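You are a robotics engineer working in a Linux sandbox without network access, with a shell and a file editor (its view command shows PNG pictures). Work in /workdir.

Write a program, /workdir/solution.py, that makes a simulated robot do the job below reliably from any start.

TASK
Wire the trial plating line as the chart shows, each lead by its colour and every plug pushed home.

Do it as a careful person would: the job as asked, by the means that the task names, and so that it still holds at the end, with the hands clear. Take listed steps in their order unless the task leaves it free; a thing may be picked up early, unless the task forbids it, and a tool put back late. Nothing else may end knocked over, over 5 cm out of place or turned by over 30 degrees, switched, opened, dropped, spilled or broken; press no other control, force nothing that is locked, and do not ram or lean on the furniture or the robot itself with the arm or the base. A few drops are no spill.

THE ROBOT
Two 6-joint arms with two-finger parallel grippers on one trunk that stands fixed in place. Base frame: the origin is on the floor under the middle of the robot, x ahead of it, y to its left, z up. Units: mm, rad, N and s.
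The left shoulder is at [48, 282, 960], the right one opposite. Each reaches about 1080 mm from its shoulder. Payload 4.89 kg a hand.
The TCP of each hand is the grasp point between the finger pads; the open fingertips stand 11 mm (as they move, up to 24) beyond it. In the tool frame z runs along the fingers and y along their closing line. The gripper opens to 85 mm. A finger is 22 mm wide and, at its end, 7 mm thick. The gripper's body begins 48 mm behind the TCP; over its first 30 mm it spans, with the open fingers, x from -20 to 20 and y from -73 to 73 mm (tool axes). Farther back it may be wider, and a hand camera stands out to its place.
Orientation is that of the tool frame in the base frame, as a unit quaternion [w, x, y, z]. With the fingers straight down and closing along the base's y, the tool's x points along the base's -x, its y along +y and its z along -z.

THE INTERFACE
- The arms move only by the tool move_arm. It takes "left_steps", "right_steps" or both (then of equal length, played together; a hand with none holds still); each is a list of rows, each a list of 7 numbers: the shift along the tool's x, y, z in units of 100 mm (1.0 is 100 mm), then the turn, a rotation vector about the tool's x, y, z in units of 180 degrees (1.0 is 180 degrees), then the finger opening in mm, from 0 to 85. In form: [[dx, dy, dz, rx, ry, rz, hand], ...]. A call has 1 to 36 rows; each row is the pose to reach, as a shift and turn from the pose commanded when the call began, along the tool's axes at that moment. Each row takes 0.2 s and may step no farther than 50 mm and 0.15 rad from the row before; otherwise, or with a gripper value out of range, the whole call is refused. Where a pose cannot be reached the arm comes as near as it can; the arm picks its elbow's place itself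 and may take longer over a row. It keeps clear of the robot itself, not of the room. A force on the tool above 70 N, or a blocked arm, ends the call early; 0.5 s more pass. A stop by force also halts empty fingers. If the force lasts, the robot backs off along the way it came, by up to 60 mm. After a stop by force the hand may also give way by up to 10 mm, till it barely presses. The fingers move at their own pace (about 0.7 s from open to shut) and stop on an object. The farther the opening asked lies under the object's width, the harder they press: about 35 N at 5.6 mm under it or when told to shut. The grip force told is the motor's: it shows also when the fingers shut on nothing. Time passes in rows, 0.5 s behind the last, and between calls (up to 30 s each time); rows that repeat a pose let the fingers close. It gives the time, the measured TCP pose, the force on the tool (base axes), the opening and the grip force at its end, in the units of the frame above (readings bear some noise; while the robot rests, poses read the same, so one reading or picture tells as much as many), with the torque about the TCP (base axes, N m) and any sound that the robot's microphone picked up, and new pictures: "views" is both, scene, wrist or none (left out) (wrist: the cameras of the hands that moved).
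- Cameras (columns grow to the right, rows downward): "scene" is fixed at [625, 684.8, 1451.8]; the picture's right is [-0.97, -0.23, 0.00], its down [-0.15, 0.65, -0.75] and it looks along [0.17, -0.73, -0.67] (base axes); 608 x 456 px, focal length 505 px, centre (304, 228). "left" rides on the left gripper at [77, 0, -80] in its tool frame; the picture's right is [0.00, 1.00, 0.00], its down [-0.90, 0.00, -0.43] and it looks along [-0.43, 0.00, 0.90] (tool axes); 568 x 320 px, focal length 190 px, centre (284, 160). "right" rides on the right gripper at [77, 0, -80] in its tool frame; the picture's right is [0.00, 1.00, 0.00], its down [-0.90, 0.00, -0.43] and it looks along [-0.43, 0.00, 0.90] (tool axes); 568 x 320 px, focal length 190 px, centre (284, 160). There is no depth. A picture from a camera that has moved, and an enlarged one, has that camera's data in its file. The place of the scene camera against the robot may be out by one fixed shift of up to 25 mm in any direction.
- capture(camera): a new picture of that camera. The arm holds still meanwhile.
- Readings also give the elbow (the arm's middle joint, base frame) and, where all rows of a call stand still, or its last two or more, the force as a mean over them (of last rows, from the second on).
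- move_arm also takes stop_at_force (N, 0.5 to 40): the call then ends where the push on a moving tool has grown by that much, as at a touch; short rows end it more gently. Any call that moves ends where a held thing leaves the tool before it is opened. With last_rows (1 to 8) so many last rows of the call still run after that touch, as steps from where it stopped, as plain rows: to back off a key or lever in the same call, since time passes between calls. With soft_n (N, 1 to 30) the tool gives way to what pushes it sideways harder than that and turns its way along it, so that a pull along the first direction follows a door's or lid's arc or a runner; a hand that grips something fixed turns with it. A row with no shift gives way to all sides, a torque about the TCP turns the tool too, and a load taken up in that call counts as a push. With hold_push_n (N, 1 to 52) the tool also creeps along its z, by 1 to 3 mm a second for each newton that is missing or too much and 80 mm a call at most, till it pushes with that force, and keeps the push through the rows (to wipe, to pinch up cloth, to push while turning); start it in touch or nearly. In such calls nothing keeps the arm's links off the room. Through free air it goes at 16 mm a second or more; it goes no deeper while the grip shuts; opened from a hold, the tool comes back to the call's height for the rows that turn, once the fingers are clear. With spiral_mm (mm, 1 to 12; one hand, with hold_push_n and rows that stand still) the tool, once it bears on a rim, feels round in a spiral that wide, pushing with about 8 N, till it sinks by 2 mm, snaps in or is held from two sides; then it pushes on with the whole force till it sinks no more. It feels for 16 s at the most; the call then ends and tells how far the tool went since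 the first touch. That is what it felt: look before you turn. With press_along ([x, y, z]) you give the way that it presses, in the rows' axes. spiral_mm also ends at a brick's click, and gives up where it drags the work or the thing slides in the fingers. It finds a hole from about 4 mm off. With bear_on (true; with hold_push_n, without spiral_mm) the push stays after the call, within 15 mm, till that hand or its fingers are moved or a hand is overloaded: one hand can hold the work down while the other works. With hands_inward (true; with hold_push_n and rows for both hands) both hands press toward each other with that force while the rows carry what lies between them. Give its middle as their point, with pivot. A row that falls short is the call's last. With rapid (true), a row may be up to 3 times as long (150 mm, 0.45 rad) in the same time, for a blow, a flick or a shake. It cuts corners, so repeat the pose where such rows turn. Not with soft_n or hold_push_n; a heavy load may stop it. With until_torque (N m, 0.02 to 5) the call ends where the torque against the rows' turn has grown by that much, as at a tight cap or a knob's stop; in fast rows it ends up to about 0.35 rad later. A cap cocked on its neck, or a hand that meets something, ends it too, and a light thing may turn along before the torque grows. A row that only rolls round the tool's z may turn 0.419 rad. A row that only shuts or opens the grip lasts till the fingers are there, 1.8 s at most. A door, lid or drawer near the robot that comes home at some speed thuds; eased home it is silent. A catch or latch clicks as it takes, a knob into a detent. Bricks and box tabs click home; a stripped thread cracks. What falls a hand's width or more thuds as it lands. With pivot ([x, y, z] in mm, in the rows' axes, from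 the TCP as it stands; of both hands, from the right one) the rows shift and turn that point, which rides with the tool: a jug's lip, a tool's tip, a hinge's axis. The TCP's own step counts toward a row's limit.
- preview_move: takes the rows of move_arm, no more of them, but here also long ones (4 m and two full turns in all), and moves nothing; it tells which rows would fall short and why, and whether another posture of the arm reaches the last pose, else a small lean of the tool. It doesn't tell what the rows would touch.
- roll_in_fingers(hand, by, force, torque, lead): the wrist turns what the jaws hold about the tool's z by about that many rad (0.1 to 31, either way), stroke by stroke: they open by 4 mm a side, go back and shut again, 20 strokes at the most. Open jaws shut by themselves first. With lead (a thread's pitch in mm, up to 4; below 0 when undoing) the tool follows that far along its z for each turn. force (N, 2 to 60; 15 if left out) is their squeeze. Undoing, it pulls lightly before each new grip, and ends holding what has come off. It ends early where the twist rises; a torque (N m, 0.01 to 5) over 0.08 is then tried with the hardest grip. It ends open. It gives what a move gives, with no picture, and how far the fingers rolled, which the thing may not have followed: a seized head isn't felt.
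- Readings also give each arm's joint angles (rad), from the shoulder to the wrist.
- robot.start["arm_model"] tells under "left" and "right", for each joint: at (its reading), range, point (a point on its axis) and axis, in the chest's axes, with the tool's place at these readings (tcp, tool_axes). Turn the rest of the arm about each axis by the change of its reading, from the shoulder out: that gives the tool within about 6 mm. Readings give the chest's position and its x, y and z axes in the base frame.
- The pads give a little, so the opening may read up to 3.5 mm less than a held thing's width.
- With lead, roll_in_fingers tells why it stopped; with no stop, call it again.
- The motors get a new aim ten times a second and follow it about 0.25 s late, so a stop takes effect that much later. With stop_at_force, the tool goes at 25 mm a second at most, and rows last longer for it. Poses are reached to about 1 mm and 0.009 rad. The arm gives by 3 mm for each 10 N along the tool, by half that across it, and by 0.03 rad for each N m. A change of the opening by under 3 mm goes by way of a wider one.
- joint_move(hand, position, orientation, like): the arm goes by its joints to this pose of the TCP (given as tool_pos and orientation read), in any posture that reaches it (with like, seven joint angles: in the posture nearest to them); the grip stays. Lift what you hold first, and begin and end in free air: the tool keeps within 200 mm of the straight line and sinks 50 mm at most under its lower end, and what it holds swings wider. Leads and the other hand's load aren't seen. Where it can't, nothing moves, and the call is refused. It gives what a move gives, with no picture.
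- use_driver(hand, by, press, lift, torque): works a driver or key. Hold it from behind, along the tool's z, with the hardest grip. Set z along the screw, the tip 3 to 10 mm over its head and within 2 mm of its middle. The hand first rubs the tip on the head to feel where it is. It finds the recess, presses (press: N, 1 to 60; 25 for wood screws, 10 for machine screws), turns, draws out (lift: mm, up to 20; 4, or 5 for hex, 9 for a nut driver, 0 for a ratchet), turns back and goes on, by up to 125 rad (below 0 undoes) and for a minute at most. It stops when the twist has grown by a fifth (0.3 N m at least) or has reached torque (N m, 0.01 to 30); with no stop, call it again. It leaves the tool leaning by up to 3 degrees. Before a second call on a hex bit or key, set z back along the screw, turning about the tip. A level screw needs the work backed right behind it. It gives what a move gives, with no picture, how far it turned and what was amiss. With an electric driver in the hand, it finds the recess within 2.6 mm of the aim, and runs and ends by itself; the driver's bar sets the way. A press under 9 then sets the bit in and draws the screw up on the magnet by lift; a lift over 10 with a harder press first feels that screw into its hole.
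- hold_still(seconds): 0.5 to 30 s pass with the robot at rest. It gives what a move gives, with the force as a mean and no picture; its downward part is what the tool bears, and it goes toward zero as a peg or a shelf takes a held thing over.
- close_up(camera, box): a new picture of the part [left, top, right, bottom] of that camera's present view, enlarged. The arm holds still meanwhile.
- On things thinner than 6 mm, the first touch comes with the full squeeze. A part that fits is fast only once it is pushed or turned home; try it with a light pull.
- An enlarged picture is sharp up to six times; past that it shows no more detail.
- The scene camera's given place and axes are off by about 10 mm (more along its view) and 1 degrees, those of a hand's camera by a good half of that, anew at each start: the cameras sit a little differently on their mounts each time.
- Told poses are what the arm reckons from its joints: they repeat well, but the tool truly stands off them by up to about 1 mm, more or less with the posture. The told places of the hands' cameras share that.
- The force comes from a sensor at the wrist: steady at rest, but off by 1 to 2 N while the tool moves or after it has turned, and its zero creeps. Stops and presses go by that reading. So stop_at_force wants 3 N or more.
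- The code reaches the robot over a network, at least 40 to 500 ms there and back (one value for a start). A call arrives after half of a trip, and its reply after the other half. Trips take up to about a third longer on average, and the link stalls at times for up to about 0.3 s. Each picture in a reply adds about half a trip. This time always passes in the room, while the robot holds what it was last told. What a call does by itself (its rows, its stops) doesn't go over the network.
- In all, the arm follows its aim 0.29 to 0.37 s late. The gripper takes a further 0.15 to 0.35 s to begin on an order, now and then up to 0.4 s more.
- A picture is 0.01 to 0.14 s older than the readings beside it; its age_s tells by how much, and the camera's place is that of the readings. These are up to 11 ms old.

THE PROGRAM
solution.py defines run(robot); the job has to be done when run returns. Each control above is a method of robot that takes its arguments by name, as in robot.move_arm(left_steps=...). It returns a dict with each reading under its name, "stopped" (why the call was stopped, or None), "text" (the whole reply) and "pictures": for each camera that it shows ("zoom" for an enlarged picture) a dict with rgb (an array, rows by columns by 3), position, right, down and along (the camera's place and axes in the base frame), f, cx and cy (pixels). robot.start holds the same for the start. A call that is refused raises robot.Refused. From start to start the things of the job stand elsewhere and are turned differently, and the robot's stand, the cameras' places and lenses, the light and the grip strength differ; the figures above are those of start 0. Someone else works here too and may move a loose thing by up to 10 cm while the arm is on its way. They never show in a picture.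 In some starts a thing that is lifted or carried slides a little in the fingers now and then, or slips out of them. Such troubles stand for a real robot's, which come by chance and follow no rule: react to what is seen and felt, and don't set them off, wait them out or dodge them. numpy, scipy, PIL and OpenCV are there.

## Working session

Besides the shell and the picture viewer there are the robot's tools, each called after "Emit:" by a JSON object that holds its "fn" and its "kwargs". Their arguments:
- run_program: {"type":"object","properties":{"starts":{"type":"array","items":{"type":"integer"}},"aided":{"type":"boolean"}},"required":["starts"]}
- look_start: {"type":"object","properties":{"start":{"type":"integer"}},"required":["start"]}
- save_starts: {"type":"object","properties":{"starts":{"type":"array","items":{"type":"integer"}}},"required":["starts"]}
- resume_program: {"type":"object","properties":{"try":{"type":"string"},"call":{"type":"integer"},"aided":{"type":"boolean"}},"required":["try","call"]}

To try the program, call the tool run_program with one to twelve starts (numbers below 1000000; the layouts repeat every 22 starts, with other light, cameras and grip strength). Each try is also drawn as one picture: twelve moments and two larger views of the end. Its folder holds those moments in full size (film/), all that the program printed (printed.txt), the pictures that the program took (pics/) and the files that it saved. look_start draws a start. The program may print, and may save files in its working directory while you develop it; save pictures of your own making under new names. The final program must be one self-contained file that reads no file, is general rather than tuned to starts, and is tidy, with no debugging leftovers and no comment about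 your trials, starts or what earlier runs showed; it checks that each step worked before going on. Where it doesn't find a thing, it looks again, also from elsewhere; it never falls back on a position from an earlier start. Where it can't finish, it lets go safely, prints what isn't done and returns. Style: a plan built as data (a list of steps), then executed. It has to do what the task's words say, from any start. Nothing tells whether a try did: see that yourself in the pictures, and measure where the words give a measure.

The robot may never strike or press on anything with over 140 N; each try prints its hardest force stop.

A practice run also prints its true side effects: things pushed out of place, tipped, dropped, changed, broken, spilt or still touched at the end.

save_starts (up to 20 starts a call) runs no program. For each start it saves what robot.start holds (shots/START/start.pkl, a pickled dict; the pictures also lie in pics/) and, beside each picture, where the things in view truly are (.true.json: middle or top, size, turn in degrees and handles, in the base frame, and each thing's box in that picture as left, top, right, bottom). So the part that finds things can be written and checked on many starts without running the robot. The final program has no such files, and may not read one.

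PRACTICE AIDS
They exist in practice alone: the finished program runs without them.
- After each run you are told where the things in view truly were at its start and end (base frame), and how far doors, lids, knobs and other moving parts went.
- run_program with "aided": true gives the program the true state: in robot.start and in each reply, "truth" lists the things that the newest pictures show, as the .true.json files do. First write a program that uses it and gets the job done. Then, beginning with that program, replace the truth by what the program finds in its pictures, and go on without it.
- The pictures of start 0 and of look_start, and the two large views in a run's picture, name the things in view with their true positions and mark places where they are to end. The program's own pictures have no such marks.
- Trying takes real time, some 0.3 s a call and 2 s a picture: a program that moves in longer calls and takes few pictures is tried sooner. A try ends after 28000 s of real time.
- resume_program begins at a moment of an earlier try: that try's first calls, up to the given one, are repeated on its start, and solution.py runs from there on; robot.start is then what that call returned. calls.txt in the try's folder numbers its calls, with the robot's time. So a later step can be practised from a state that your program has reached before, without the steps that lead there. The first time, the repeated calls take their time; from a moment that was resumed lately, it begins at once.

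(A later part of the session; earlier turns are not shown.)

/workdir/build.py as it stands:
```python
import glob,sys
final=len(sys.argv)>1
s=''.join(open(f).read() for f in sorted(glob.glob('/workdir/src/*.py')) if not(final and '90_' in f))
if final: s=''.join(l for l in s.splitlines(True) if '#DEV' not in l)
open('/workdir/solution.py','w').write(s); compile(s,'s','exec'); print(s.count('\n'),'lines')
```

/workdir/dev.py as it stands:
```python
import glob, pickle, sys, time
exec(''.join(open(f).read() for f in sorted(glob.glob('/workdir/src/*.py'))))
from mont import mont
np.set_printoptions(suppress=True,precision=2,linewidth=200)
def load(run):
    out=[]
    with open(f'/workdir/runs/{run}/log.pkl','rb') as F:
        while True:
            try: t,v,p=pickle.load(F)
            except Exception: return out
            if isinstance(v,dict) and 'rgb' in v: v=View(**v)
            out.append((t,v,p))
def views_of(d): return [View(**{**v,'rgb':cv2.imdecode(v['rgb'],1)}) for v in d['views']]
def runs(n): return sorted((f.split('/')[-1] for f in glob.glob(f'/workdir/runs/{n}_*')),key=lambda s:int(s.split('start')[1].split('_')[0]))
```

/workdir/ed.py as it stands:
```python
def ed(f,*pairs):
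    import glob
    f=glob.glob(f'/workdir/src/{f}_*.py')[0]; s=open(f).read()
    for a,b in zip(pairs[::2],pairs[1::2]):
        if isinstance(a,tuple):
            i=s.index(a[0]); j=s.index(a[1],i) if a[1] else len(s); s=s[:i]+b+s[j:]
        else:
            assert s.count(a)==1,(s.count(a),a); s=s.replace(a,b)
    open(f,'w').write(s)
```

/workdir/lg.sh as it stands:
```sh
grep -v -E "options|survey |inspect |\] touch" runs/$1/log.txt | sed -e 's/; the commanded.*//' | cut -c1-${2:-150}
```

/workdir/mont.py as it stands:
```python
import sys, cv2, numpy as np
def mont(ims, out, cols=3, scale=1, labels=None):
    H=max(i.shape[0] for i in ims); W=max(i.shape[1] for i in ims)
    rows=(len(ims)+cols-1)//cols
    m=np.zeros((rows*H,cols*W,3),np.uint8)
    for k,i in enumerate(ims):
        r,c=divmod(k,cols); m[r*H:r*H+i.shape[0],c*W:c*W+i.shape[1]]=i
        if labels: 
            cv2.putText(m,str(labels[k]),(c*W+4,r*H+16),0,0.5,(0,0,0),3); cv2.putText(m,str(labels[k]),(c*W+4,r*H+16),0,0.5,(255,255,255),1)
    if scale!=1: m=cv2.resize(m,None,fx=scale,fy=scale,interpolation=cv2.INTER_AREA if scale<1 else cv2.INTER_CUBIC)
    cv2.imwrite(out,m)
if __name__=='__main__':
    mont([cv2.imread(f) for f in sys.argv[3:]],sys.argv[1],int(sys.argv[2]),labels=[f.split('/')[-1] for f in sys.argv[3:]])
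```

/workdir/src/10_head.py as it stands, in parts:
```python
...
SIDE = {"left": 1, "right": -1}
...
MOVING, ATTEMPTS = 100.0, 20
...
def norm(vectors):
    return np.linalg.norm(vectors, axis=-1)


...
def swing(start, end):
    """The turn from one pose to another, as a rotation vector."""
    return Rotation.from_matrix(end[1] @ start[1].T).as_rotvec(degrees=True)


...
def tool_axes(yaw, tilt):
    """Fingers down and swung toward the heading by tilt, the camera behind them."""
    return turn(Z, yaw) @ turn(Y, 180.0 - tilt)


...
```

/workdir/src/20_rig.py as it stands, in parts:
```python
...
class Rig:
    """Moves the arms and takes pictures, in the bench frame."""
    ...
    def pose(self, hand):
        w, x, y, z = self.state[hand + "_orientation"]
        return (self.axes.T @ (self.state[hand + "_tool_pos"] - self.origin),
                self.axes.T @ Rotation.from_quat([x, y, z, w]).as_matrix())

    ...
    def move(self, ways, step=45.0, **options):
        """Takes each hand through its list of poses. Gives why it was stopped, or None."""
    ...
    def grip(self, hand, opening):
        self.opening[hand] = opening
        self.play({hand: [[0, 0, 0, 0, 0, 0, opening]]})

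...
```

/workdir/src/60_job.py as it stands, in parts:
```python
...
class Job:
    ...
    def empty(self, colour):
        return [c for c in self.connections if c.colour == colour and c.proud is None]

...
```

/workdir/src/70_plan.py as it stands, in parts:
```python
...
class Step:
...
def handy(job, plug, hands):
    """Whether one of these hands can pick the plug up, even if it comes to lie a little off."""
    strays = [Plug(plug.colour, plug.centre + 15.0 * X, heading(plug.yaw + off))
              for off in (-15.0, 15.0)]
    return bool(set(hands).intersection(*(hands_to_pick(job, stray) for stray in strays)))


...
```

```bash
cd /workdir && python3 - <<'EOF'
from ed import ed
ed(70,'(8.0 if other in unwired else 2.0)','(14.0 if other in unwired else 2.0)',
('def plan_putting_aside','    layer, curves'),'''def plan_putting_aside(job, hand, plug, takers, stranding):
    """How to lay a hanging lead where it hinders no other: a cost and the plug's way, or None.

    stranding is the cost of leaving it out of the takers' reach.
    """
''',
'cost += 0.0 if handy(job, place, takers) else MOVING','cost += 0.0 if handy(job, place, takers) else stranding',
('    if (buried > 0.5 * MOVING or not ways)','    return ways'),'''    blocked = buried > 0.7 * MOVING
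    if blocked or not ways:
        if aside := plan_putting_aside(job, hand, plug, takers, (0.7 if blocked else 9.0) * MOVING):
            ways.append((MOVING * (1.0 + 0.5 * job.attempts[plug.colour]) + 0.2 * aside[0],
                         [Step(job.lay_lead, (hand, aside[1])), Step(job.set_down, (hand,))]))
''',
('    aside = {lead: MOVING','    return {lead: min(cost'),'''    far = {lead: min((norm(plug.centre - c.socket) for plug in job.loose[lead]
                      for c in job.empty(lead)), default=0.0) for lead in unwired}

    def cost(lead, *later):
        aside = MOVING * (1.0 + 0.5 * job.attempts[lead]) - 0.05 * far[lead]
        return (min(sum(buried[lead, other] for other in later), aside)
                + sum(under[lead, other] for other in later) + (0.98 * cost(*later) if later else 0))

''')
EOF
export OPENBLAS_NUM_THREADS=1; python3 sim.py 0 1 2 3 4 5 6 7 8 9 10 > v/o1 & python3 sim.py 11 12 13 14 15 16 17 18 19 20 21 > v/o2; wait; cat v/o1 v/o2 | sed -E 's/([A-Z])[lr][0-9]+ [A-Z][lr][0-9]+/\1/g'; python3 build.py
```

```text
0 Yl> Rr> K B Gl> R Y G OK 3/9s
1 Gl> Kl> Y R B Gl> G K OK 2/8s
2 Gl> Kl> Y R B K Gl> G OK 3/9s
3 Gl> Kl> Y R B K Gl> G OK 2/9s
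4 Gl> Kl> Y R B K G OK 2/7s
5 Rr> Gl> G Kl> Y R B K OK 3/10s
6 Br> Gl> G K Y R B OK 2/7s
7 Kr> Gl> Y R B G K OK 3/9s
8 Kl> Gl> Y R B Gl> G K OK 1/8s
9 Gl> Kl> Y R B K Gl> G OK 2/9s
10 Rr> Yr> K Gl> R Y B G OK 3/9s
11 Br> Gl> G K Y R B OK 2/8s
12 Rr> Yl> B K G R Y OK 3/7s
13 Gl> Kl> Y R B K G OK 2/6s
14 Br> Rr> Gl> G Yl> K R Y B OK 3/13s
15 Gl> Y Kl> R B K Gl> G OK 2/9s
16 Br> G K Y R B OK 2/6s
17 Gl> Y~ Y~ Y Kl> R B K Gl> G OK 3/9s
18 Gl> Kl> Y R B K G OK 2/8s
19 Kl> Gl> Y R B G K OK 2/7s
20 Gl> Kr> Y B R Gl> G K OK 3/9s
21 Br> K Gl> Y R G B OK 1/6s
1594 lines
```

Emit:
{"fn": "run_program", "kwargs": {"starts": [22,3,4,6,17,36]}}

```text
start 22: the program ran to its end; ended at 1661 s after 653 calls; force stops 0; side effects: none; picture: runs/010_start22/film.png
truly, at the start (base frame, mm): red lead middle [669.0, -86.0, 743.0]; red plug middle [803.0, -49.0, 746.0], turned -100.0 degrees; red plug middle [782.0, -167.0, 746.0], turned -100.0 degrees; yellow lead middle [680.0, 81.0, 744.0]; yellow plug middle [821.0, 110.0, 746.0], turned -97.0 degrees; yellow plug middle [784.0, -4.0, 746.0], turned -107.0 degrees; blue lead middle [592.0, -386.0, 738.0]; blue plug middle [704.0, -305.0, 746.0], turned -80.0 degrees; blue plug middle [726.0, -421.0, 746.0], turned -80.0 degrees; green lead middle [743.0, 277.0, 743.0]; green plug middle [858.0, 355.0, 746.0], turned -81.0 degrees; green plug middle [876.0, 236.0, 746.0], turned -81.0 degrees; black lead middle [692.0, 133.0, 743.0]; black plug middle [824.0, 178.0, 746.0], turned -97.0 degrees; black plug middle [810.0, 59.0, 746.0], turned -97.0 degrees
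truly, at the end (base frame, mm): red lead middle [789.0, 135.0, 769.0]; red plug middle [893.0, -5.0, 785.0], turned 90.0 degrees; red plug middle [893.0, 277.0, 785.0], turned 90.0 degrees; yellow lead middle [772.0, 255.0, 761.0]; yellow plug middle [893.0, 333.0, 785.0], turned -90.0 degrees; yellow plug middle [893.0, 183.0, 785.0], turned -90.0 degrees; blue lead middle [798.0, -38.0, 761.0]; blue plug middle [893.0, 117.0, 785.0], turned -90.0 degrees; blue plug middle [893.0, -192.0, 785.0], turned -90.0 degrees; green lead middle [772.0, -310.0, 761.0]; green plug middle [893.0, -357.0, 785.0], turned 90.0 degrees; green plug middle [893.0, -258.0, 785.0], turned 90.0 degrees; black lead middle [813.0, -250.0, 762.0]; black plug middle [893.0, -75.0, 785.0], turned -90.0 degrees; black plug middle [893.0, -423.0, 785.0], turned -91.0 degrees
truly, parts that move: top parts cabinet drawer slides from 0 (shut) to 365 (open) mm: 0 at the start, 0 to 0 on the way, 0 at the end
The chart, from left to right: yellow, red, yellow, blue, red, black, blue, green, green, black
lift_lead: the lead is caught
lift_lead: the lead is caught
lift_lead: the lead is caught
lift_lead: the lead is caught
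lift_lead: the lead is caught
lift_lead: the lead is caught
All ten plugs are home.

start 3: the program ran to its end; ended at 936 s after 428 calls; force stops 0; side effects: none; picture: runs/010_start3/film.png
truly, at the start (base frame, mm): red lead middle [755.0, -100.0, 743.0]; red plug middle [873.0, -26.0, 746.0], turned -83.0 degrees; red plug middle [886.0, -145.0, 746.0], turned -83.0 degrees; yellow lead middle [695.0, -21.0, 744.0]; yellow plug middle [828.0, 19.0, 746.0], turned -99.0 degrees; yellow plug middle [810.0, -99.0, 746.0], turned -99.0 degrees; blue lead middle [649.0, -203.0, 743.0]; blue plug middle [784.0, -236.0, 746.0], turned -129.0 degrees; blue plug middle [708.0, -329.0, 746.0], turned -129.0 degrees; green lead middle [700.0, 300.0, 743.0]; green plug middle [831.0, 345.0, 746.0], turned -97.0 degrees; green plug middle [817.0, 226.0, 746.0], turned -97.0 degrees; black lead middle [717.0, 128.0, 743.0]; black plug middle [848.0, 176.0, 746.0], turned -95.0 degrees; black plug middle [837.0, 56.0, 746.0], turned -95.0 degrees
truly, at the end (base frame, mm): red lead middle [790.0, 138.0, 762.0]; red plug middle [893.0, 277.0, 785.0], turned -90.0 degrees; red plug middle [893.0, -5.0, 785.0], turned -90.0 degrees; yellow lead middle [772.0, 256.0, 771.0]; yellow plug middle [893.0, 183.0, 785.0], turned 90.0 degrees; yellow plug middle [893.0, 333.0, 785.0], turned -90.0 degrees; blue lead middle [798.0, -39.0, 762.0]; blue plug middle [893.0, 117.0, 785.0], turned -90.0 degrees; blue plug middle [893.0, -192.0, 785.0], turned -90.0 degrees; green lead middle [770.0, -301.0, 765.0]; green plug middle [893.0, -357.0, 785.0], turned 90.0 degrees; green plug middle [893.0, -258.0, 785.0], turned 90.0 degrees; black lead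 middle [811.0, -250.0, 781.0]; black plug middle [893.0, -423.0, 785.0], turned 90.0 degrees; black plug middle [893.0, -75.0, 785.0], turned -90.0 degrees
truly, parts that move: top parts cabinet drawer slides from 0 (shut) to 365 (open) mm: 0 at the start, 0 to 0 on the way, 0 at the end
The chart, from left to right: yellow, red, yellow, blue, red, black, blue, green, green, black
All ten plugs are home.

start 4: the program ran to its end; ended at 1038 s after 428 calls; force stops 0; side effects: none; picture: runs/010_start4/film.png
truly, at the start (base frame, mm): red lead middle [604.0, -226.0, 740.0]; red plug middle [715.0, -144.0, 746.0], turned -79.0 degrees; red plug middle [738.0, -260.0, 746.0], turned -79.0 degrees; yellow lead middle [700.0, 7.0, 744.0]; yellow plug middle [790.0, 114.0, 746.0], turned -62.0 degrees; yellow plug middle [839.0, 5.0, 746.0], turned -66.0 degrees; blue lead middle [716.0, -376.0, 743.0]; blue plug middle [829.0, -295.0, 746.0], turned -80.0 degrees; blue plug middle [851.0, -413.0, 746.0], turned -80.0 degrees; green lead middle [718.0, 321.0, 743.0]; green plug middle [830.0, 403.0, 746.0], turned -79.0 degrees; green plug middle [852.0, 285.0, 746.0], turned -79.0 degrees; black lead middle [769.0, 59.0, 743.0]; black plug middle [846.0, 166.0, 746.0], turned -65.0 degrees; black plug middle [915.0, 66.0, 746.0], turned -64.0 degrees
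truly, at the end (base frame, mm): red lead middle [789.0, 138.0, 764.0]; red plug middle [893.0, -5.0, 785.0], turned -90.0 degrees; yellow lead middle [772.0, 259.0, 763.0]; yellow plug middle [893.0, 183.0, 785.0], turned 90.0 degrees; yellow plug middle [893.0, 333.0, 785.0], turned 90.0 degrees; blue lead middle [797.0, -34.0, 771.0]; blue plug middle [893.0, -192.0, 785.0], turned -90.0 degrees; blue plug middle [893.0, 117.0, 785.0], turned 90.0 degrees; green lead middle [771.0, -311.0, 776.0]; green plug middle [893.0, -357.0, 785.0], turned -90.0 degrees; green plug middle [893.0, -258.0, 785.0], turned 90.0 degrees; black lead middle [812.0, -250.0, 787.0]; black plug middle [893.0, -423.0, 785.0], turned 90.0 degrees; black plug middle [893.0, -75.0, 785.0], turned -90.0 degrees
truly, parts that move: top parts cabinet drawer slides from 0 (shut) to 365 (open) mm: 0 at the start, 0 to 0 on the way, 0 at the end
The chart, from left to right: yellow, red, yellow, blue, red, black, blue, green, green, black
All ten plugs are home.

start 6: the program ran to its end; ended at 1228 s after 574 calls; force stops 0; side effects: none; picture: runs/010_start6/film.png
truly, at the start (base frame, mm): red lead middle [607.0, -70.0, 740.0]; red plug middle [744.0, -89.0, 746.0], turned -123.0 degrees; red plug middle [678.0, -189.0, 747.0], turned -123.0 degrees; yellow lead middle [663.0, 134.0, 743.0]; yellow plug middle [796.0, 161.0, 746.0], turned -104.0 degrees; yellow plug middle [773.0, 45.0, 746.0], turned -101.0 degrees; blue lead middle [706.0, -173.0, 743.0]; blue plug middle [845.0, -183.0, 746.0], turned -120.0 degrees; blue plug middle [785.0, -288.0, 746.0], turned -120.0 degrees; green lead middle [710.0, 455.0, 743.0]; green plug middle [847.0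, 429.0, 746.0], turned -127.0 degrees; green plug middle [775.0, 332.0, 746.0], turned -127.0 degrees; black lead middle [726.0, 137.0, 744.0]; black plug middle [841.0, 205.0, 746.0], turned -91.0 degrees; black plug middle [860.0, 87.0, 746.0], turned -82.0 degrees
truly, at the end (base frame, mm): red lead middle [790.0, 189.0, 762.0]; red plug middle [893.0, 327.0, 785.0], turned -90.0 degrees; red plug middle [893.0, 45.0, 785.0], turned -90.0 degrees; yellow lead middle [772.0, 310.0, 762.0]; yellow plug middle [893.0, 383.0, 785.0], turned -90.0 degrees; yellow plug middle [893.0, 233.0, 785.0], turned -90.0 degrees; blue lead middle [797.0, 11.0, 762.0]; blue plug middle [893.0, 167.0, 785.0], turned -90.0 degrees; blue plug middle [893.0, -142.0, 785.0], turned -91.0 degrees; green lead middle [813.0, -293.0, 779.0]; green plug middle [893.0, -208.0, 785.0], turned -90.0 degrees; green plug middle [893.0, -307.0, 785.0], turned 90.0 degrees; black lead middle [814.0, -198.0, 774.0]; black plug middle [893.0, -25.0, 785.0], turned -89.0 degrees; black plug middle [893.0, -373.0, 785.0], turned 90.0 degrees
truly, parts that move: top parts cabinet drawer slides from 0 (shut) to 365 (open) mm: 0 at the start, 0 to 0 on the way, 0 at the end
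The chart, from left to right: yellow, red, yellow, blue, red, black, blue, green, green, black
lift_lead: the lead is caught
lift_lead: the lead is caught
plug_in: the plug sits askew in the fingers
plug_in: the plug sits askew in the fingers
All ten plugs are home.

start 17: the program ran to its end; ended at 1121 s after 507 calls; force stops 0; side effects: none; picture: runs/010_start17/film.png
truly, at the start (base frame, mm): red lead middle [718.0, -173.0, 743.0]; red plug middle [853.0, -139.0, 746.0], turned -101.0 degrees; red plug middle [830.0, -257.0, 746.0], turned -101.0 degrees; yellow lead middle [632.0, 8.0, 742.0]; yellow plug middle [737.0, 100.0, 746.0], turned -74.0 degrees; yellow plug middle [769.0, -15.0, 746.0], turned -74.0 degrees; blue lead middle [635.0, -453.0, 742.0]; blue plug middle [710.0, -336.0, 746.0], turned -58.0 degrees; blue plug middle [773.0, -438.0, 746.0], turned -58.0 degrees; green lead middle [735.0, 321.0, 743.0]; green plug middle [856.0, 390.0, 746.0], turned -86.0 degrees; green plug middle [864.0, 270.0, 746.0], turned -86.0 degrees; black lead middle [724.0, 40.0, 745.0]; black plug middle [851.0, 98.0, 746.0], turned -94.0 degrees; black plug middle [842.0, -22.0, 746.0], turned -94.0 degrees
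truly, at the end (base frame, mm): red lead middle [789.0, 138.0, 763.0]; red plug middle [893.0, 277.0, 785.0], turned -90.0 degrees; red plug middle [893.0, -5.0, 785.0], turned -90.0 degrees; yellow lead middle [772.0, 255.0, 761.0]; yellow plug middle [893.0, 333.0, 785.0], turned -90.0 degrees; yellow plug middle [893.0, 183.0, 785.0], turned -90.0 degrees; blue lead middle [797.0, -40.0, 767.0]; blue plug middle [893.0, -192.0, 785.0], turned 90.0 degrees; blue plug middle [893.0, 117.0, 785.0], turned 90.0 degrees; green lead middle [771.0, -315.0, 764.0]; green plug middle [893.0, -357.0, 785.0], turned 90.0 degrees; green plug middle [893.0, -258.0, 785.0], turned 90.0 degrees; black lead middle [811.0, -252.0, 771.0]; black plug middle [893.0, -423.0, 785.0], turned 90.0 degrees; black plug middle [893.0, -75.0, 785.0], turned -90.0 degrees
truly, parts that move: top parts cabinet drawer slides from 0 (shut) to 365 (open) mm: 0 at the start, 0 to 0 on the way, 0 at the end
The chart, from left to right: yellow, red, yellow, blue, red, black, blue, green, green, black
lift_lead: the lead is caught
lift_lead: the lead is caught
lay_lead: row 1 steps farther than a row can
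The right hand is hindered: row 1 steps farther than a row can; nothing moved
All ten plugs are home.

start 36: the program ran to its end; ended at 2285 s after 1114 calls; force stops 0; side effects: none; picture: runs/010_start36/film.png
truly, at the start (base frame, mm): red lead middle [604.0, -205.0, 742.0]; red plug middle [719.0, -128.0, 746.0], turned -82.0 degrees; red plug middle [737.0, -246.0, 746.0], turned -86.0 degrees; yellow lead middle [777.0, 57.0, 743.0]; yellow plug middle [916.0, 59.0, 746.0], turned -115.0 degrees; yellow plug middle [865.0, -51.0, 746.0], turned -114.0 degrees; blue lead middle [643.0, -239.0, 743.0]; blue plug middle [776.0, -198.0, 746.0], turned -98.0 degrees; blue plug middle [758.0, -316.0, 746.0], turned -99.0 degrees; green lead middle [766.0, 410.0, 743.0]; green plug middle [905.0, 401.0, 746.0], turned -119.0 degrees; green plug middle [846.0, 296.0, 746.0], turned -119.0 degrees; black lead middle [699.0, 123.0, 744.0]; black plug middle [816.0, 202.0, 746.0], turned -81.0 degrees; black plug middle [830.0, 84.0, 747.0], turned -80.0 degrees
truly, at the end (base frame, mm): red lead middle [791.0, 139.0, 761.0]; red plug middle [893.0, 277.0, 785.0], turned -90.0 degrees; red plug middle [893.0, -5.0, 785.0], turned -90.0 degrees; yellow lead middle [772.0, 255.0, 772.0]; yellow plug middle [893.0, 183.0, 785.0], turned 90.0 degrees; yellow plug middle [893.0, 333.0, 785.0], turned -90.0 degrees; blue lead middle [798.0, -35.0, 761.0]; blue plug middle [893.0, 117.0, 785.0], turned -90.0 degrees; blue plug middle [893.0, -192.0, 785.0], turned -91.0 degrees; green lead middle [711.0, -209.0, 754.0]; green plug middle [893.0, -258.0, 785.0], turned -90.0 degrees; green plug middle [637.0, -325.0, 746.0], turned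 -167.0 degrees; black lead middle [812.0, -250.0, 771.0]; black plug middle [893.0, -423.0, 785.0], turned 89.0 degrees; black plug middle [893.0, -75.0, 785.0], turned -90.0 degrees
truly, parts that move: top parts cabinet drawer slides from 0 (shut) to 365 (open) mm: 0 at the start, 0 to 0 on the way, 0 at the end
The chart, from left to right: yellow, red, yellow, blue, red, black, blue, green, green, black
carry: the lead is caught
carry: the lead is caught
carry: the lead is caught
carry: the lead is caught
carry: the lead is caught
carry: the lead is caught
carry: the lead is caught
lift_lead: the lead is caught
lift_lead: the lead is caught
lift_lead: the lead is caught
lift_lead: the lead is caught
lift_lead: the lead is caught
lift_lead: the lead is caught
lift_lead: the lead is caught
lift_lead: the lead is caught
lift_lead: the lead is caught
carry: the lead is caught
carry: the lead is caught
carry: the lead is caught
carry: the lead is caught
carry: the lead is caught
carry: the lead is caught
carry: the lead is caught
carry: the lead is caught
carry: the lead is caught
Not done: green plug in socket 9 from the left
```

```bash
cd /workdir; for r in 22 6 17; do echo == $r; grep -E " guard|lift_lead" runs/010_start$r/log.txt | grep -B1 guard | grep -v '^--' | sed -e 's/ (.*//' -e 's/stopped in //' | head -14; done; echo == 36; grep -E " guard|lift_lead|carry|pick_up" runs/010_start36/log.txt | grep -B2 guard | grep -v '^--' | sed -e 's/ (.*//' -e 's/stopped in //' | awk 'NR<14 || (NR>28 && NR<42)'
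```

```text
== 22
[228] lift_lead right <green [-231.4  412.   571.7] yaw 52.2 pitch 60.0>
[243]  guard pose[-241.6  187.   332.8] [ 2.8 -1.7  5.3] [-0.1 -0.3 -0.3] 12.70 row 17
[302] lift_lead right <green [-241.6  406.2  571.7] yaw 52.4 pitch 60.0>
[317]  guard pose[-247.1  204.   337.6] [ 2.5 -1.8  5.1] [ 0.1  0.1 -0.7] 12.70 row 18
[456] lift_lead left <green [-230.8  378.5  571.7] yaw -7.7 pitch 60.0>
[483]  guard pose[-248.9  382.3  536.7] [ 0.   0.1 -4.7] [-0.4  0.4  0.1] 12.70 row 28
[822] lift_lead right <green [-241.3  384.   571.7] yaw 51.6 pitch 60.0>
[835]  guard pose[-229.4  167.   321.6] [ 2.7 -1.6  4.5] [-0.6 -0.3 -0.5] 12.70 row 18
[927] lift_lead right <green [-241.3  384.   571.7] yaw 51.6 pitch 60.0>
[942]  guard pose[-267.1  215.4  344.7] [ 2.4 -1.9  4.5] [-0.3 -0.1 -0.2] 13.30 row 20
[1290] lift_lead right <red [-216.5  -36.7  571.7] yaw 28.5 pitch 60.0>
[1310]  guard pose[-215.2 -114.3  404.8] [ 2.4 -1.4  4.3] [-0.3  0.3 -0.1] 12.70 row 20
== 6
[840] lift_lead right <black [ -62.2 -609.2  571.7] yaw -12.9 pitch 60.0>
[851]  guard pose[-190.9 -482.1  299.8] [-3.5 -4.1  2.5] [0.4 0.5 0.1] 12.70 row 11
[901] lift_lead right <black [ -61.7 -330.5  571.7] yaw 7.2 pitch 60.0>
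[911]  guard pose[-202.1 -381.8  286.4] [-3.9 -3.1  2. ] [ 0.   0.8 -0.8] 12.70 row 11
== 17
[273] lift_lead right <green [-239.9  428.   571.7] yaw 53.1 pitch 60.0>
[291]  guard pose[-248.3  352.5  403.4] [-0.2  0.5  5.7] [-0.2 -0.1 -0.4] 12.80 row 21
[347] lift_lead right <green [-240.7  434.5  571.7] yaw 53.4 pitch 60.0>
[364]  guard pose[-249.1  360.5  400.9] [-0.4 -0.6  5.1] [-0.5  0.1 -0.1] 12.80 row 20
== 36
[396] pick_up right <red [-179.  -12.    6.] yaw -90.0 pitch 0.0>
[415] carry right <red [-145.    35.4   72. ] yaw 0.0 pitch 0.0>
[418]  guard pose[-157.4   33.7  105.5] [-2.4 -5.9 -2.9] [ 0.4 -1.  -0.6] 12.90 row 12
[441] pick_up left <red [-183.   15.    6.] yaw -85.0 pitch 0.0>
[459] carry left <red [-145.    35.4   72. ] yaw 0.0 pitch 0.0>
[464]  guard pose[-154.9   35.5   96.4] [5.5 1.5 1.8] [-0.2 -0.1 -0.6] 12.90 row 12
[486] pick_up left <red [-183.   39.    6.] yaw -80.0 pitch 0.0>
[504] carry left <red [-145.    35.4   72. ] yaw 0.0 pitch 0.0>
[509]  guard pose[-158.4   41.1  113.4] [5.5 1.7 1.3] [ 0.4 -0.5 -0.4] 12.90 row 12
[532] pick_up left <red [-185.   62.    6.] yaw -75.0 pitch 0.0>
[550] carry left <red [-145.    35.4   72. ] yaw 0.0 pitch 0.0>
[556]  guard pose[-156.    39.   102.1] [5.3 1.1 1.9] [-0.2 -0.2 -0.4] 12.90 row 11
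[613] pick_up left <red [-136.   16.    6.] yaw -75.0 pitch 0.0>
[1090] lift_lead right <green [-203.8  425.5  571.7] yaw 51.6 pitch 60.0>
[1098]  guard pose[-261.9  157.5  241. ] [-2.1 -3.8 -3.7] [-0.3 -0.2 -0.5] 12.90 row 10
[1125] pick_up right <green [-267.  100.    6.] yaw -60.0 pitch 0.0>
[1146] lift_lead right <green [-202.7  422.6  571.7] yaw 51.5 pitch 60.0>
[1153]  guard pose[-267.5  172.2  238.6] [-1.1 -3.9 -3.6] [-0.5 -0.7 -1. ] 12.90 row 9
[1165]  guard pose[-223.7  367.9  415.8] [-0.5 -4.9 -2.7] [-0.5 -0.7 -1. ] 12.90 row 13
[1202] pick_up right <green [-266.  123.    6.] yaw -50.0 pitch 0.0>
[1223] lift_lead right <green [-223.2  439.2  571.7] yaw 53.0 pitch 60.0>
[1232]  guard pose[-269.8  210.7  257.5] [-1.9 -3.8 -2.9] [ 0.2  0.3 -1.3] 12.90 row 9
[1259] pick_up right <green [-267.  145.    6.] yaw -35.0 pitch 0.0>
[1279] lift_lead right <green [-221.2  439.2  571.7] yaw 52.9 pitch 60.0>
[1289]  guard pose[-264.5  251.5  285.9] [-1.7 -4.3 -3.1] [ 0.4  0.4 -0.1] 12.90 row 11
[1317] pick_up left <black [-123.  479.    6.] yaw 45.0 pitch 0.0>
```

```bash
cd /workdir && sh lg.sh 010_start6 130 | grep -B9 -A3 askew | head -40; echo; sh lg.sh 010_start17 330 | grep -B4 -A4 farther;  cat runs/010_*/log.txt | grep -E " push| press_on" | cut -d' ' -f3- | cut -c1-36 | sort | uniq -c; grep -c -E "draw_cable" runs/010_*/log.txt
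```

```text
[1043]  depth [19.1  1.   0.5]
[1050]  fit d053_measure6 <black [-14.8 -35.4  45.1] yaw -0.4 pitch 0.1> 0.67
[1056] MAP d054_map [-308. -632.  591.] 0.9 0.7 1.2 -0.3 0.3 -0.9 -0.2 -0.6 -0.8 -
[1056] pick_up right <black [-181. -351.    6.] yaw -115.0 pitch 0.0>
[1066]  fit d055_pick <black [-181.8 -349.3   10. ] yaw -114.5 pitch -17.3> 0.65
[1076] carry right <black [-145.  -383.6   72. ] yaw 0.0 pitch 0.0>
[1080] plug_in right black10
[1080]  fit d056_held <black [-141.4 -384.    72.1] yaw -2.2 pitch -10.2> 0.40
[1080]  held [ 3.2 -0.8 -1.4] -27.65 -2.27 12.70
[1080] TROUBLE the plug sits askew in the fingers
[1098] MAP d057_map [-309. -594.  592.] 0.4 0.2 1.2 -0.2 -0.2 0.4 0.7 0.5 0.1 -
[1098] pick_up right <black [-164. -359.    6.] yaw -85.0 pitch 0.0>
[1108]  fit d058_pick <black [-163.9 -360.8    9.3] yaw -80.4 pitch -15.1> 0.71
[1118] carry right <black [-145.  -383.6   72. ] yaw 0.0 pitch 0.0>
[1121] plug_in right black10
[1121]  fit d059_held <black [-145.  -384.1   73. ] yaw 0.1 pitch -7.4> 0.33
[1121]  held [ 0.6 -0.7  0.3] -22.64 0.22 12.70
[1121] TROUBLE the plug sits askew in the fingers
[1140] MAP d060_map [-309. -587.  592.] 1.5 -0.4 0.6 0.3 -0.1 -0.9 -0.5 0.3 -0.5 -
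[1140] draw_cable right <black [-169.9 -305.4    6. ] yaw 57.5 pitch 0.0> [-80.   0.   0.]
[1155]  pinch 2.40

[660] pick_up right <red [ -86. -464.    6.] yaw -30.0 pitch 0.0>
[667]  fit d029_pick <red [ -83.7 -463.2    5.7] yaw -27.8 pitch 0.3> 0.74
[677] lift_lead right <red [-197.3  -95.8  571.7] yaw 23.6 pitch 60.0>
[704] lay_lead right <red [-246.7  368.5    6.5] yaw 110.0 pitch 0.0>
[710] TROUBLE row 1 steps farther than a row can; nothing moved
[720] MAP d030_map [-309. -582.  592.] 0.3 - 0.6 - - -0.3 - - - 0.4
[720] pick_up left <red [-203.  381.    6.] yaw 60.0 pitch 0.0>
[728]  fit d031_pick <red [-201.8  383.5    8.2] yaw 63.7 pitch -1.9> 0.73
[737] lift_lead left <red [-230.7  392.4  571.7] yaw -6.4 pitch 60.0>
      1 left red5
      1 press_on True None [-2.  -0.4  0.2]
      1 press_on True snap [-2.3  0.  -1. ]
      1 press_on True snap [-3.7  0.4  0.2]
      2 push it sank and bears again,  None 
     57 push it sank and bears again,  snap 
runs/010_start17/log.txt:1
runs/010_start22/log.txt:7
runs/010_start3/log.txt:0
runs/010_start36/log.txt:4
runs/010_start4/log.txt:0
runs/010_start6/log.txt:4
```

```bash
cd /workdir && cat > maps.py <<'EOF'
import sys,glob,cv2
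from mont import mont
ims=[];L=[]
for a in sys.argv[1:]:
    r,*k=a.split(':'); fs=sorted(glob.glob(f'runs/{r}/d*_map.jpg'))
    if k: fs=[f for f in fs if int(k[0])<=int(f.split('/')[-1][1:4])<=int(k[1])] if len(k)>1 else fs[int(k[0]):][:1]
    ims+=[cv2.imread(f)[:350,35:-15] for f in fs]; L+=[r.split('start')[1]+':'+f.split('/')[-1][1:4] for f in fs]
n=len(ims); sc=.3 if n>4 else .45
mont([cv2.copyMakeBorder(cv2.resize(i,None,fx=sc,fy=sc,interpolation=cv2.INTER_AREA),1,1,1,1,0) for i in ims],'v/a.png',3 if n>4 else 2,labels=L)
EOF
python3 maps.py 010_start3 010_start6:45:70; for r in 22 3 4 6 17 36; do sh lg.sh 010_start$r 110 | grep -B4 -A1 " press_on" | grep -v "fit.*held"; done
```

```text
[674]  held [ 0.4 -0.6 -0.7] 5.63 0.43 12.70
[682]  touch x [ 1.5 -0.2 -0.7]
[688]  push it sank and bears again,  None [13.0, 0.6, 2.1]
[688]  depth [14.9  0.6  2.1]
[691]  press_on True snap [-3.7  0.4  0.2]
[699]  fit d018_measure10 <black [ -15.5 -383.3   44.6] yaw -0.1 pitch -0.1> 0.64
[382]  held [ 3.6 -0.  -0.8] 3.32 -0.21 12.70
[390]  touch x [ 4.5  0.2 -0.4]
[394]  push it sank and bears again,  None [9.7, -0.1, -0.2]
[394]  depth [18.8  0.1  0.4]
[397]  press_on True snap [-2.3  0.  -1. ]
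[405]  fit d016_measure2 <red [-15.  317.8  45.2] yaw 0.2 pitch 0.0> 0.65
[1040]  fit d056_measure1 <yellow [-17.2 372.5  45.7] yaw 0.3 pitch -0.4> 0.56
[1040]  fit d057_measure5 <red [-18.1  35.4  45. ] yaw 0.6 pitch -0.5> 0.60
[1040] MAP d058_map [-309. -594.  591.] 2.2 0.6 1.3 -0.2 3.1 - 1.1 - - -
[1040] push_home left red5
[1055]  press_on True None [-2.  -0.4  0.2]
[1063]  fit d059_measure5 <red [-13.8  34.7  45. ] yaw 0.2 pitch 0.4> 0.60
```

View /workdir/v/a.png

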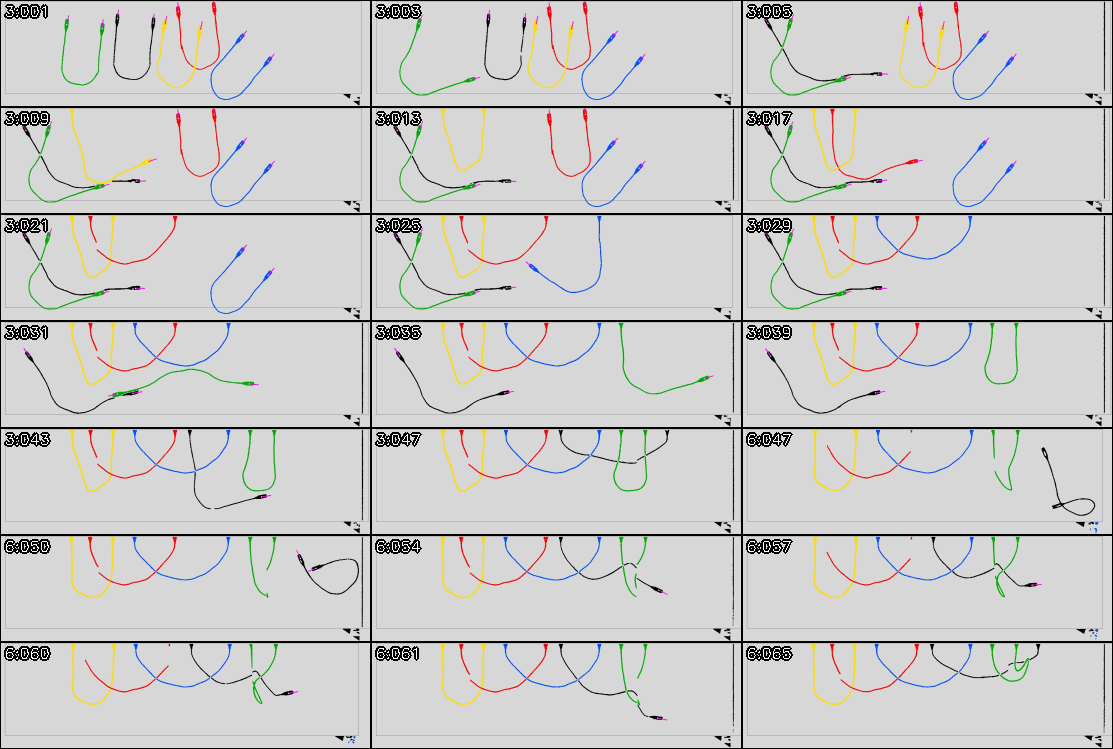

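```bash
cd /workdir && cat src/10_head.py src/20_rig.py > solution.py && cat >> solution.py <<'EOF'
def run(robot):
    np.set_printoptions(suppress=True,precision=1)
    rig=Rig(robot)
    rig.move({h:[(np.array([380.,520*s,1150]),tool_axes(0,0))] for h,s in SIDE.items()})
    print(rig.pose('left')[0],rig.pose('right')[0],rig.state['left_elbow'],rig.state['right_elbow'])
    rig.move({'right':[(np.array([760.,-420,1300]),tool_axes(0,0))]})
    print(rig.pose('right')[0],[k for k in rig.state if 'left' not in k]); print([l[:400] for l in rig.state['text'].split('\n') if not l.startswith(('left_','right_','chest'))])
    for k in range(2):
        try:
            rig.grip('right',85); print('still',rig.pose('right')[0])
        except robot.Refused as e: print(e)
    try:
        rig.move({'right':[(np.array([550.,-420,1150]),tool_axes(0,0))]}); print('back',rig.pose('right')[0])
    except robot.Refused as e: print(e)
    rig.move({'left':[(np.array([582.,400,1090]),tool_axes(0,0))],'right':[(np.array([650.,-100,1320]),tool_axes(24,80))]})
    rig.move({'right':[(np.array([650.,350,1310]),tool_axes(52,80))]})
    print(rig.pose('right')[0],swing(rig.pose('right'),(0,tool_axes(52,80)))); print([l[:400] for l in rig.state['text'].split('\n') if not l.startswith(('left_','right_','chest'))])
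    try:
        rig.grip('right',85); print('still',rig.pose('right')[0])
    except robot.Refused as e: print(e)
    rig.move({'left':[(np.array([380.,520,1150]),tool_axes(0,0))]}); print('left away',rig.pose('right')[0])
    rig.move({'right':[(np.array([650.,350,1310]),tool_axes(52,80))]})
    print(rig.pose('right')[0],swing(rig.pose('right'),(0,tool_axes(52,80))))
EOF
cat runs/010_start17/calls.txt | awk '$2>=700 && $2<=716'
```

```text
312 703.8 s move_arm
313 709.1 s move_arm
314 710.2 s move_arm
315 711.2 s move_arm
316 712.1 s move_arm
317 713.0 s move_arm
```

Emit:
{"fn": "run_program", "kwargs": {"starts": [17], "aided": true}}

```text
start 17: the program ran to its end; ended at 20 s after 10 calls; force stops 0; side effects: none; picture: runs/011_start17/film.png
truly, at the start (base frame, mm): red lead middle [718.0, -173.0, 743.0]; red plug middle [853.0, -139.0, 746.0], turned -101.0 degrees; red plug middle [830.0, -257.0, 746.0], turned -101.0 degrees; yellow lead middle [632.0, 8.0, 742.0]; yellow plug middle [737.0, 100.0, 746.0], turned -74.0 degrees; yellow plug middle [769.0, -15.0, 746.0], turned -74.0 degrees; blue lead middle [635.0, -453.0, 742.0]; blue plug middle [710.0, -336.0, 746.0], turned -58.0 degrees; blue plug middle [773.0, -438.0, 746.0], turned -58.0 degrees; green lead middle [735.0, 321.0, 743.0]; green plug middle [856.0, 390.0, 746.0], turned -86.0 degrees; green plug middle [864.0, 270.0, 746.0], turned -86.0 degrees; black lead middle [724.0, 40.0, 745.0]; black plug middle [851.0, 98.0, 746.0], turned -94.0 degrees; black plug middle [842.0, -22.0, 746.0], turned -94.0 degrees
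truly, at the end (base frame, mm): red lead middle [718.0, -173.0, 743.0]; red plug middle [853.0, -139.0, 746.0], turned -101.0 degrees; red plug middle [830.0, -257.0, 746.0], turned -101.0 degrees; yellow lead middle [632.0, 8.0, 742.0]; yellow plug middle [737.0, 100.0, 746.0], turned -74.0 degrees; yellow plug middle [769.0, -15.0, 746.0], turned -74.0 degrees; blue lead middle [635.0, -453.0, 742.0]; blue plug middle [710.0, -336.0, 746.0], turned -58.0 degrees; blue plug middle [773.0, -438.0, 746.0], turned -58.0 degrees; green lead middle [735.0, 321.0, 743.0]; green plug middle [856.0, 390.0, 746.0], turned -86.0 degrees; green plug middle [864.0, 270.0, 746.0], turned -86.0 degrees; black lead middle [724.0, 40.0, 745.0]; black plug middle [851.0, 98.0, 746.0], turned -94.0 degrees; black plug middle [842.0, -22.0, 746.0], turned -94.0 degrees
[ 380.2  519.8 1150.1] [ 380.2 -519.8 1149.9] [-73.0, 294.9, 1343.9] [-73.0, -294.8, 1344.2]
[ 750.8 -422.2 1295.8] ['stopped', 'text', 'clock', 'right_tool_pos', 'right_orientation', 'right_ft_force', 'right_wrist_torque', 'right_finger_gap', 'right_grasp_force', 'right_joint angles', 'right_elbow', 'right hand out of reach, approached as far as the arm can', "right joints allow a turn about the tool's z of", 'chest position', 'chest axes', 'truth', 'pictures']
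['clock: 5.8', 'right hand out of reach, approached as far as the arm can: row 10 (row 10: joint 3 at its end (1 is at the shoulder); short by 10.0 mm and 0.0 rad)', "right joints allow a turn about the tool's z of: [3.142, -2.793]"]
still [ 750.7 -422.2 1295.8]
still [ 750.6 -422.2 1295.8]
back [ 550.4 -420.4 1149.3]
[ 649.8  329.9 1311. ] [-0.   0.1  1.5]
['clock: 15.8', 'right hand out of reach, approached as far as the arm can: row 10 (row 10: the arm would meet the other arm; short by 20.0 mm and 0.017 rad)', "right joints allow a turn about the tool's z of: [2.967, -2.967]"]
still [ 650.1  329.7 1311.1]
left away [ 650.   330.1 1311. ]
[ 649.8  349.8 1309.5] [-0.1  0.1 -0.2]
```

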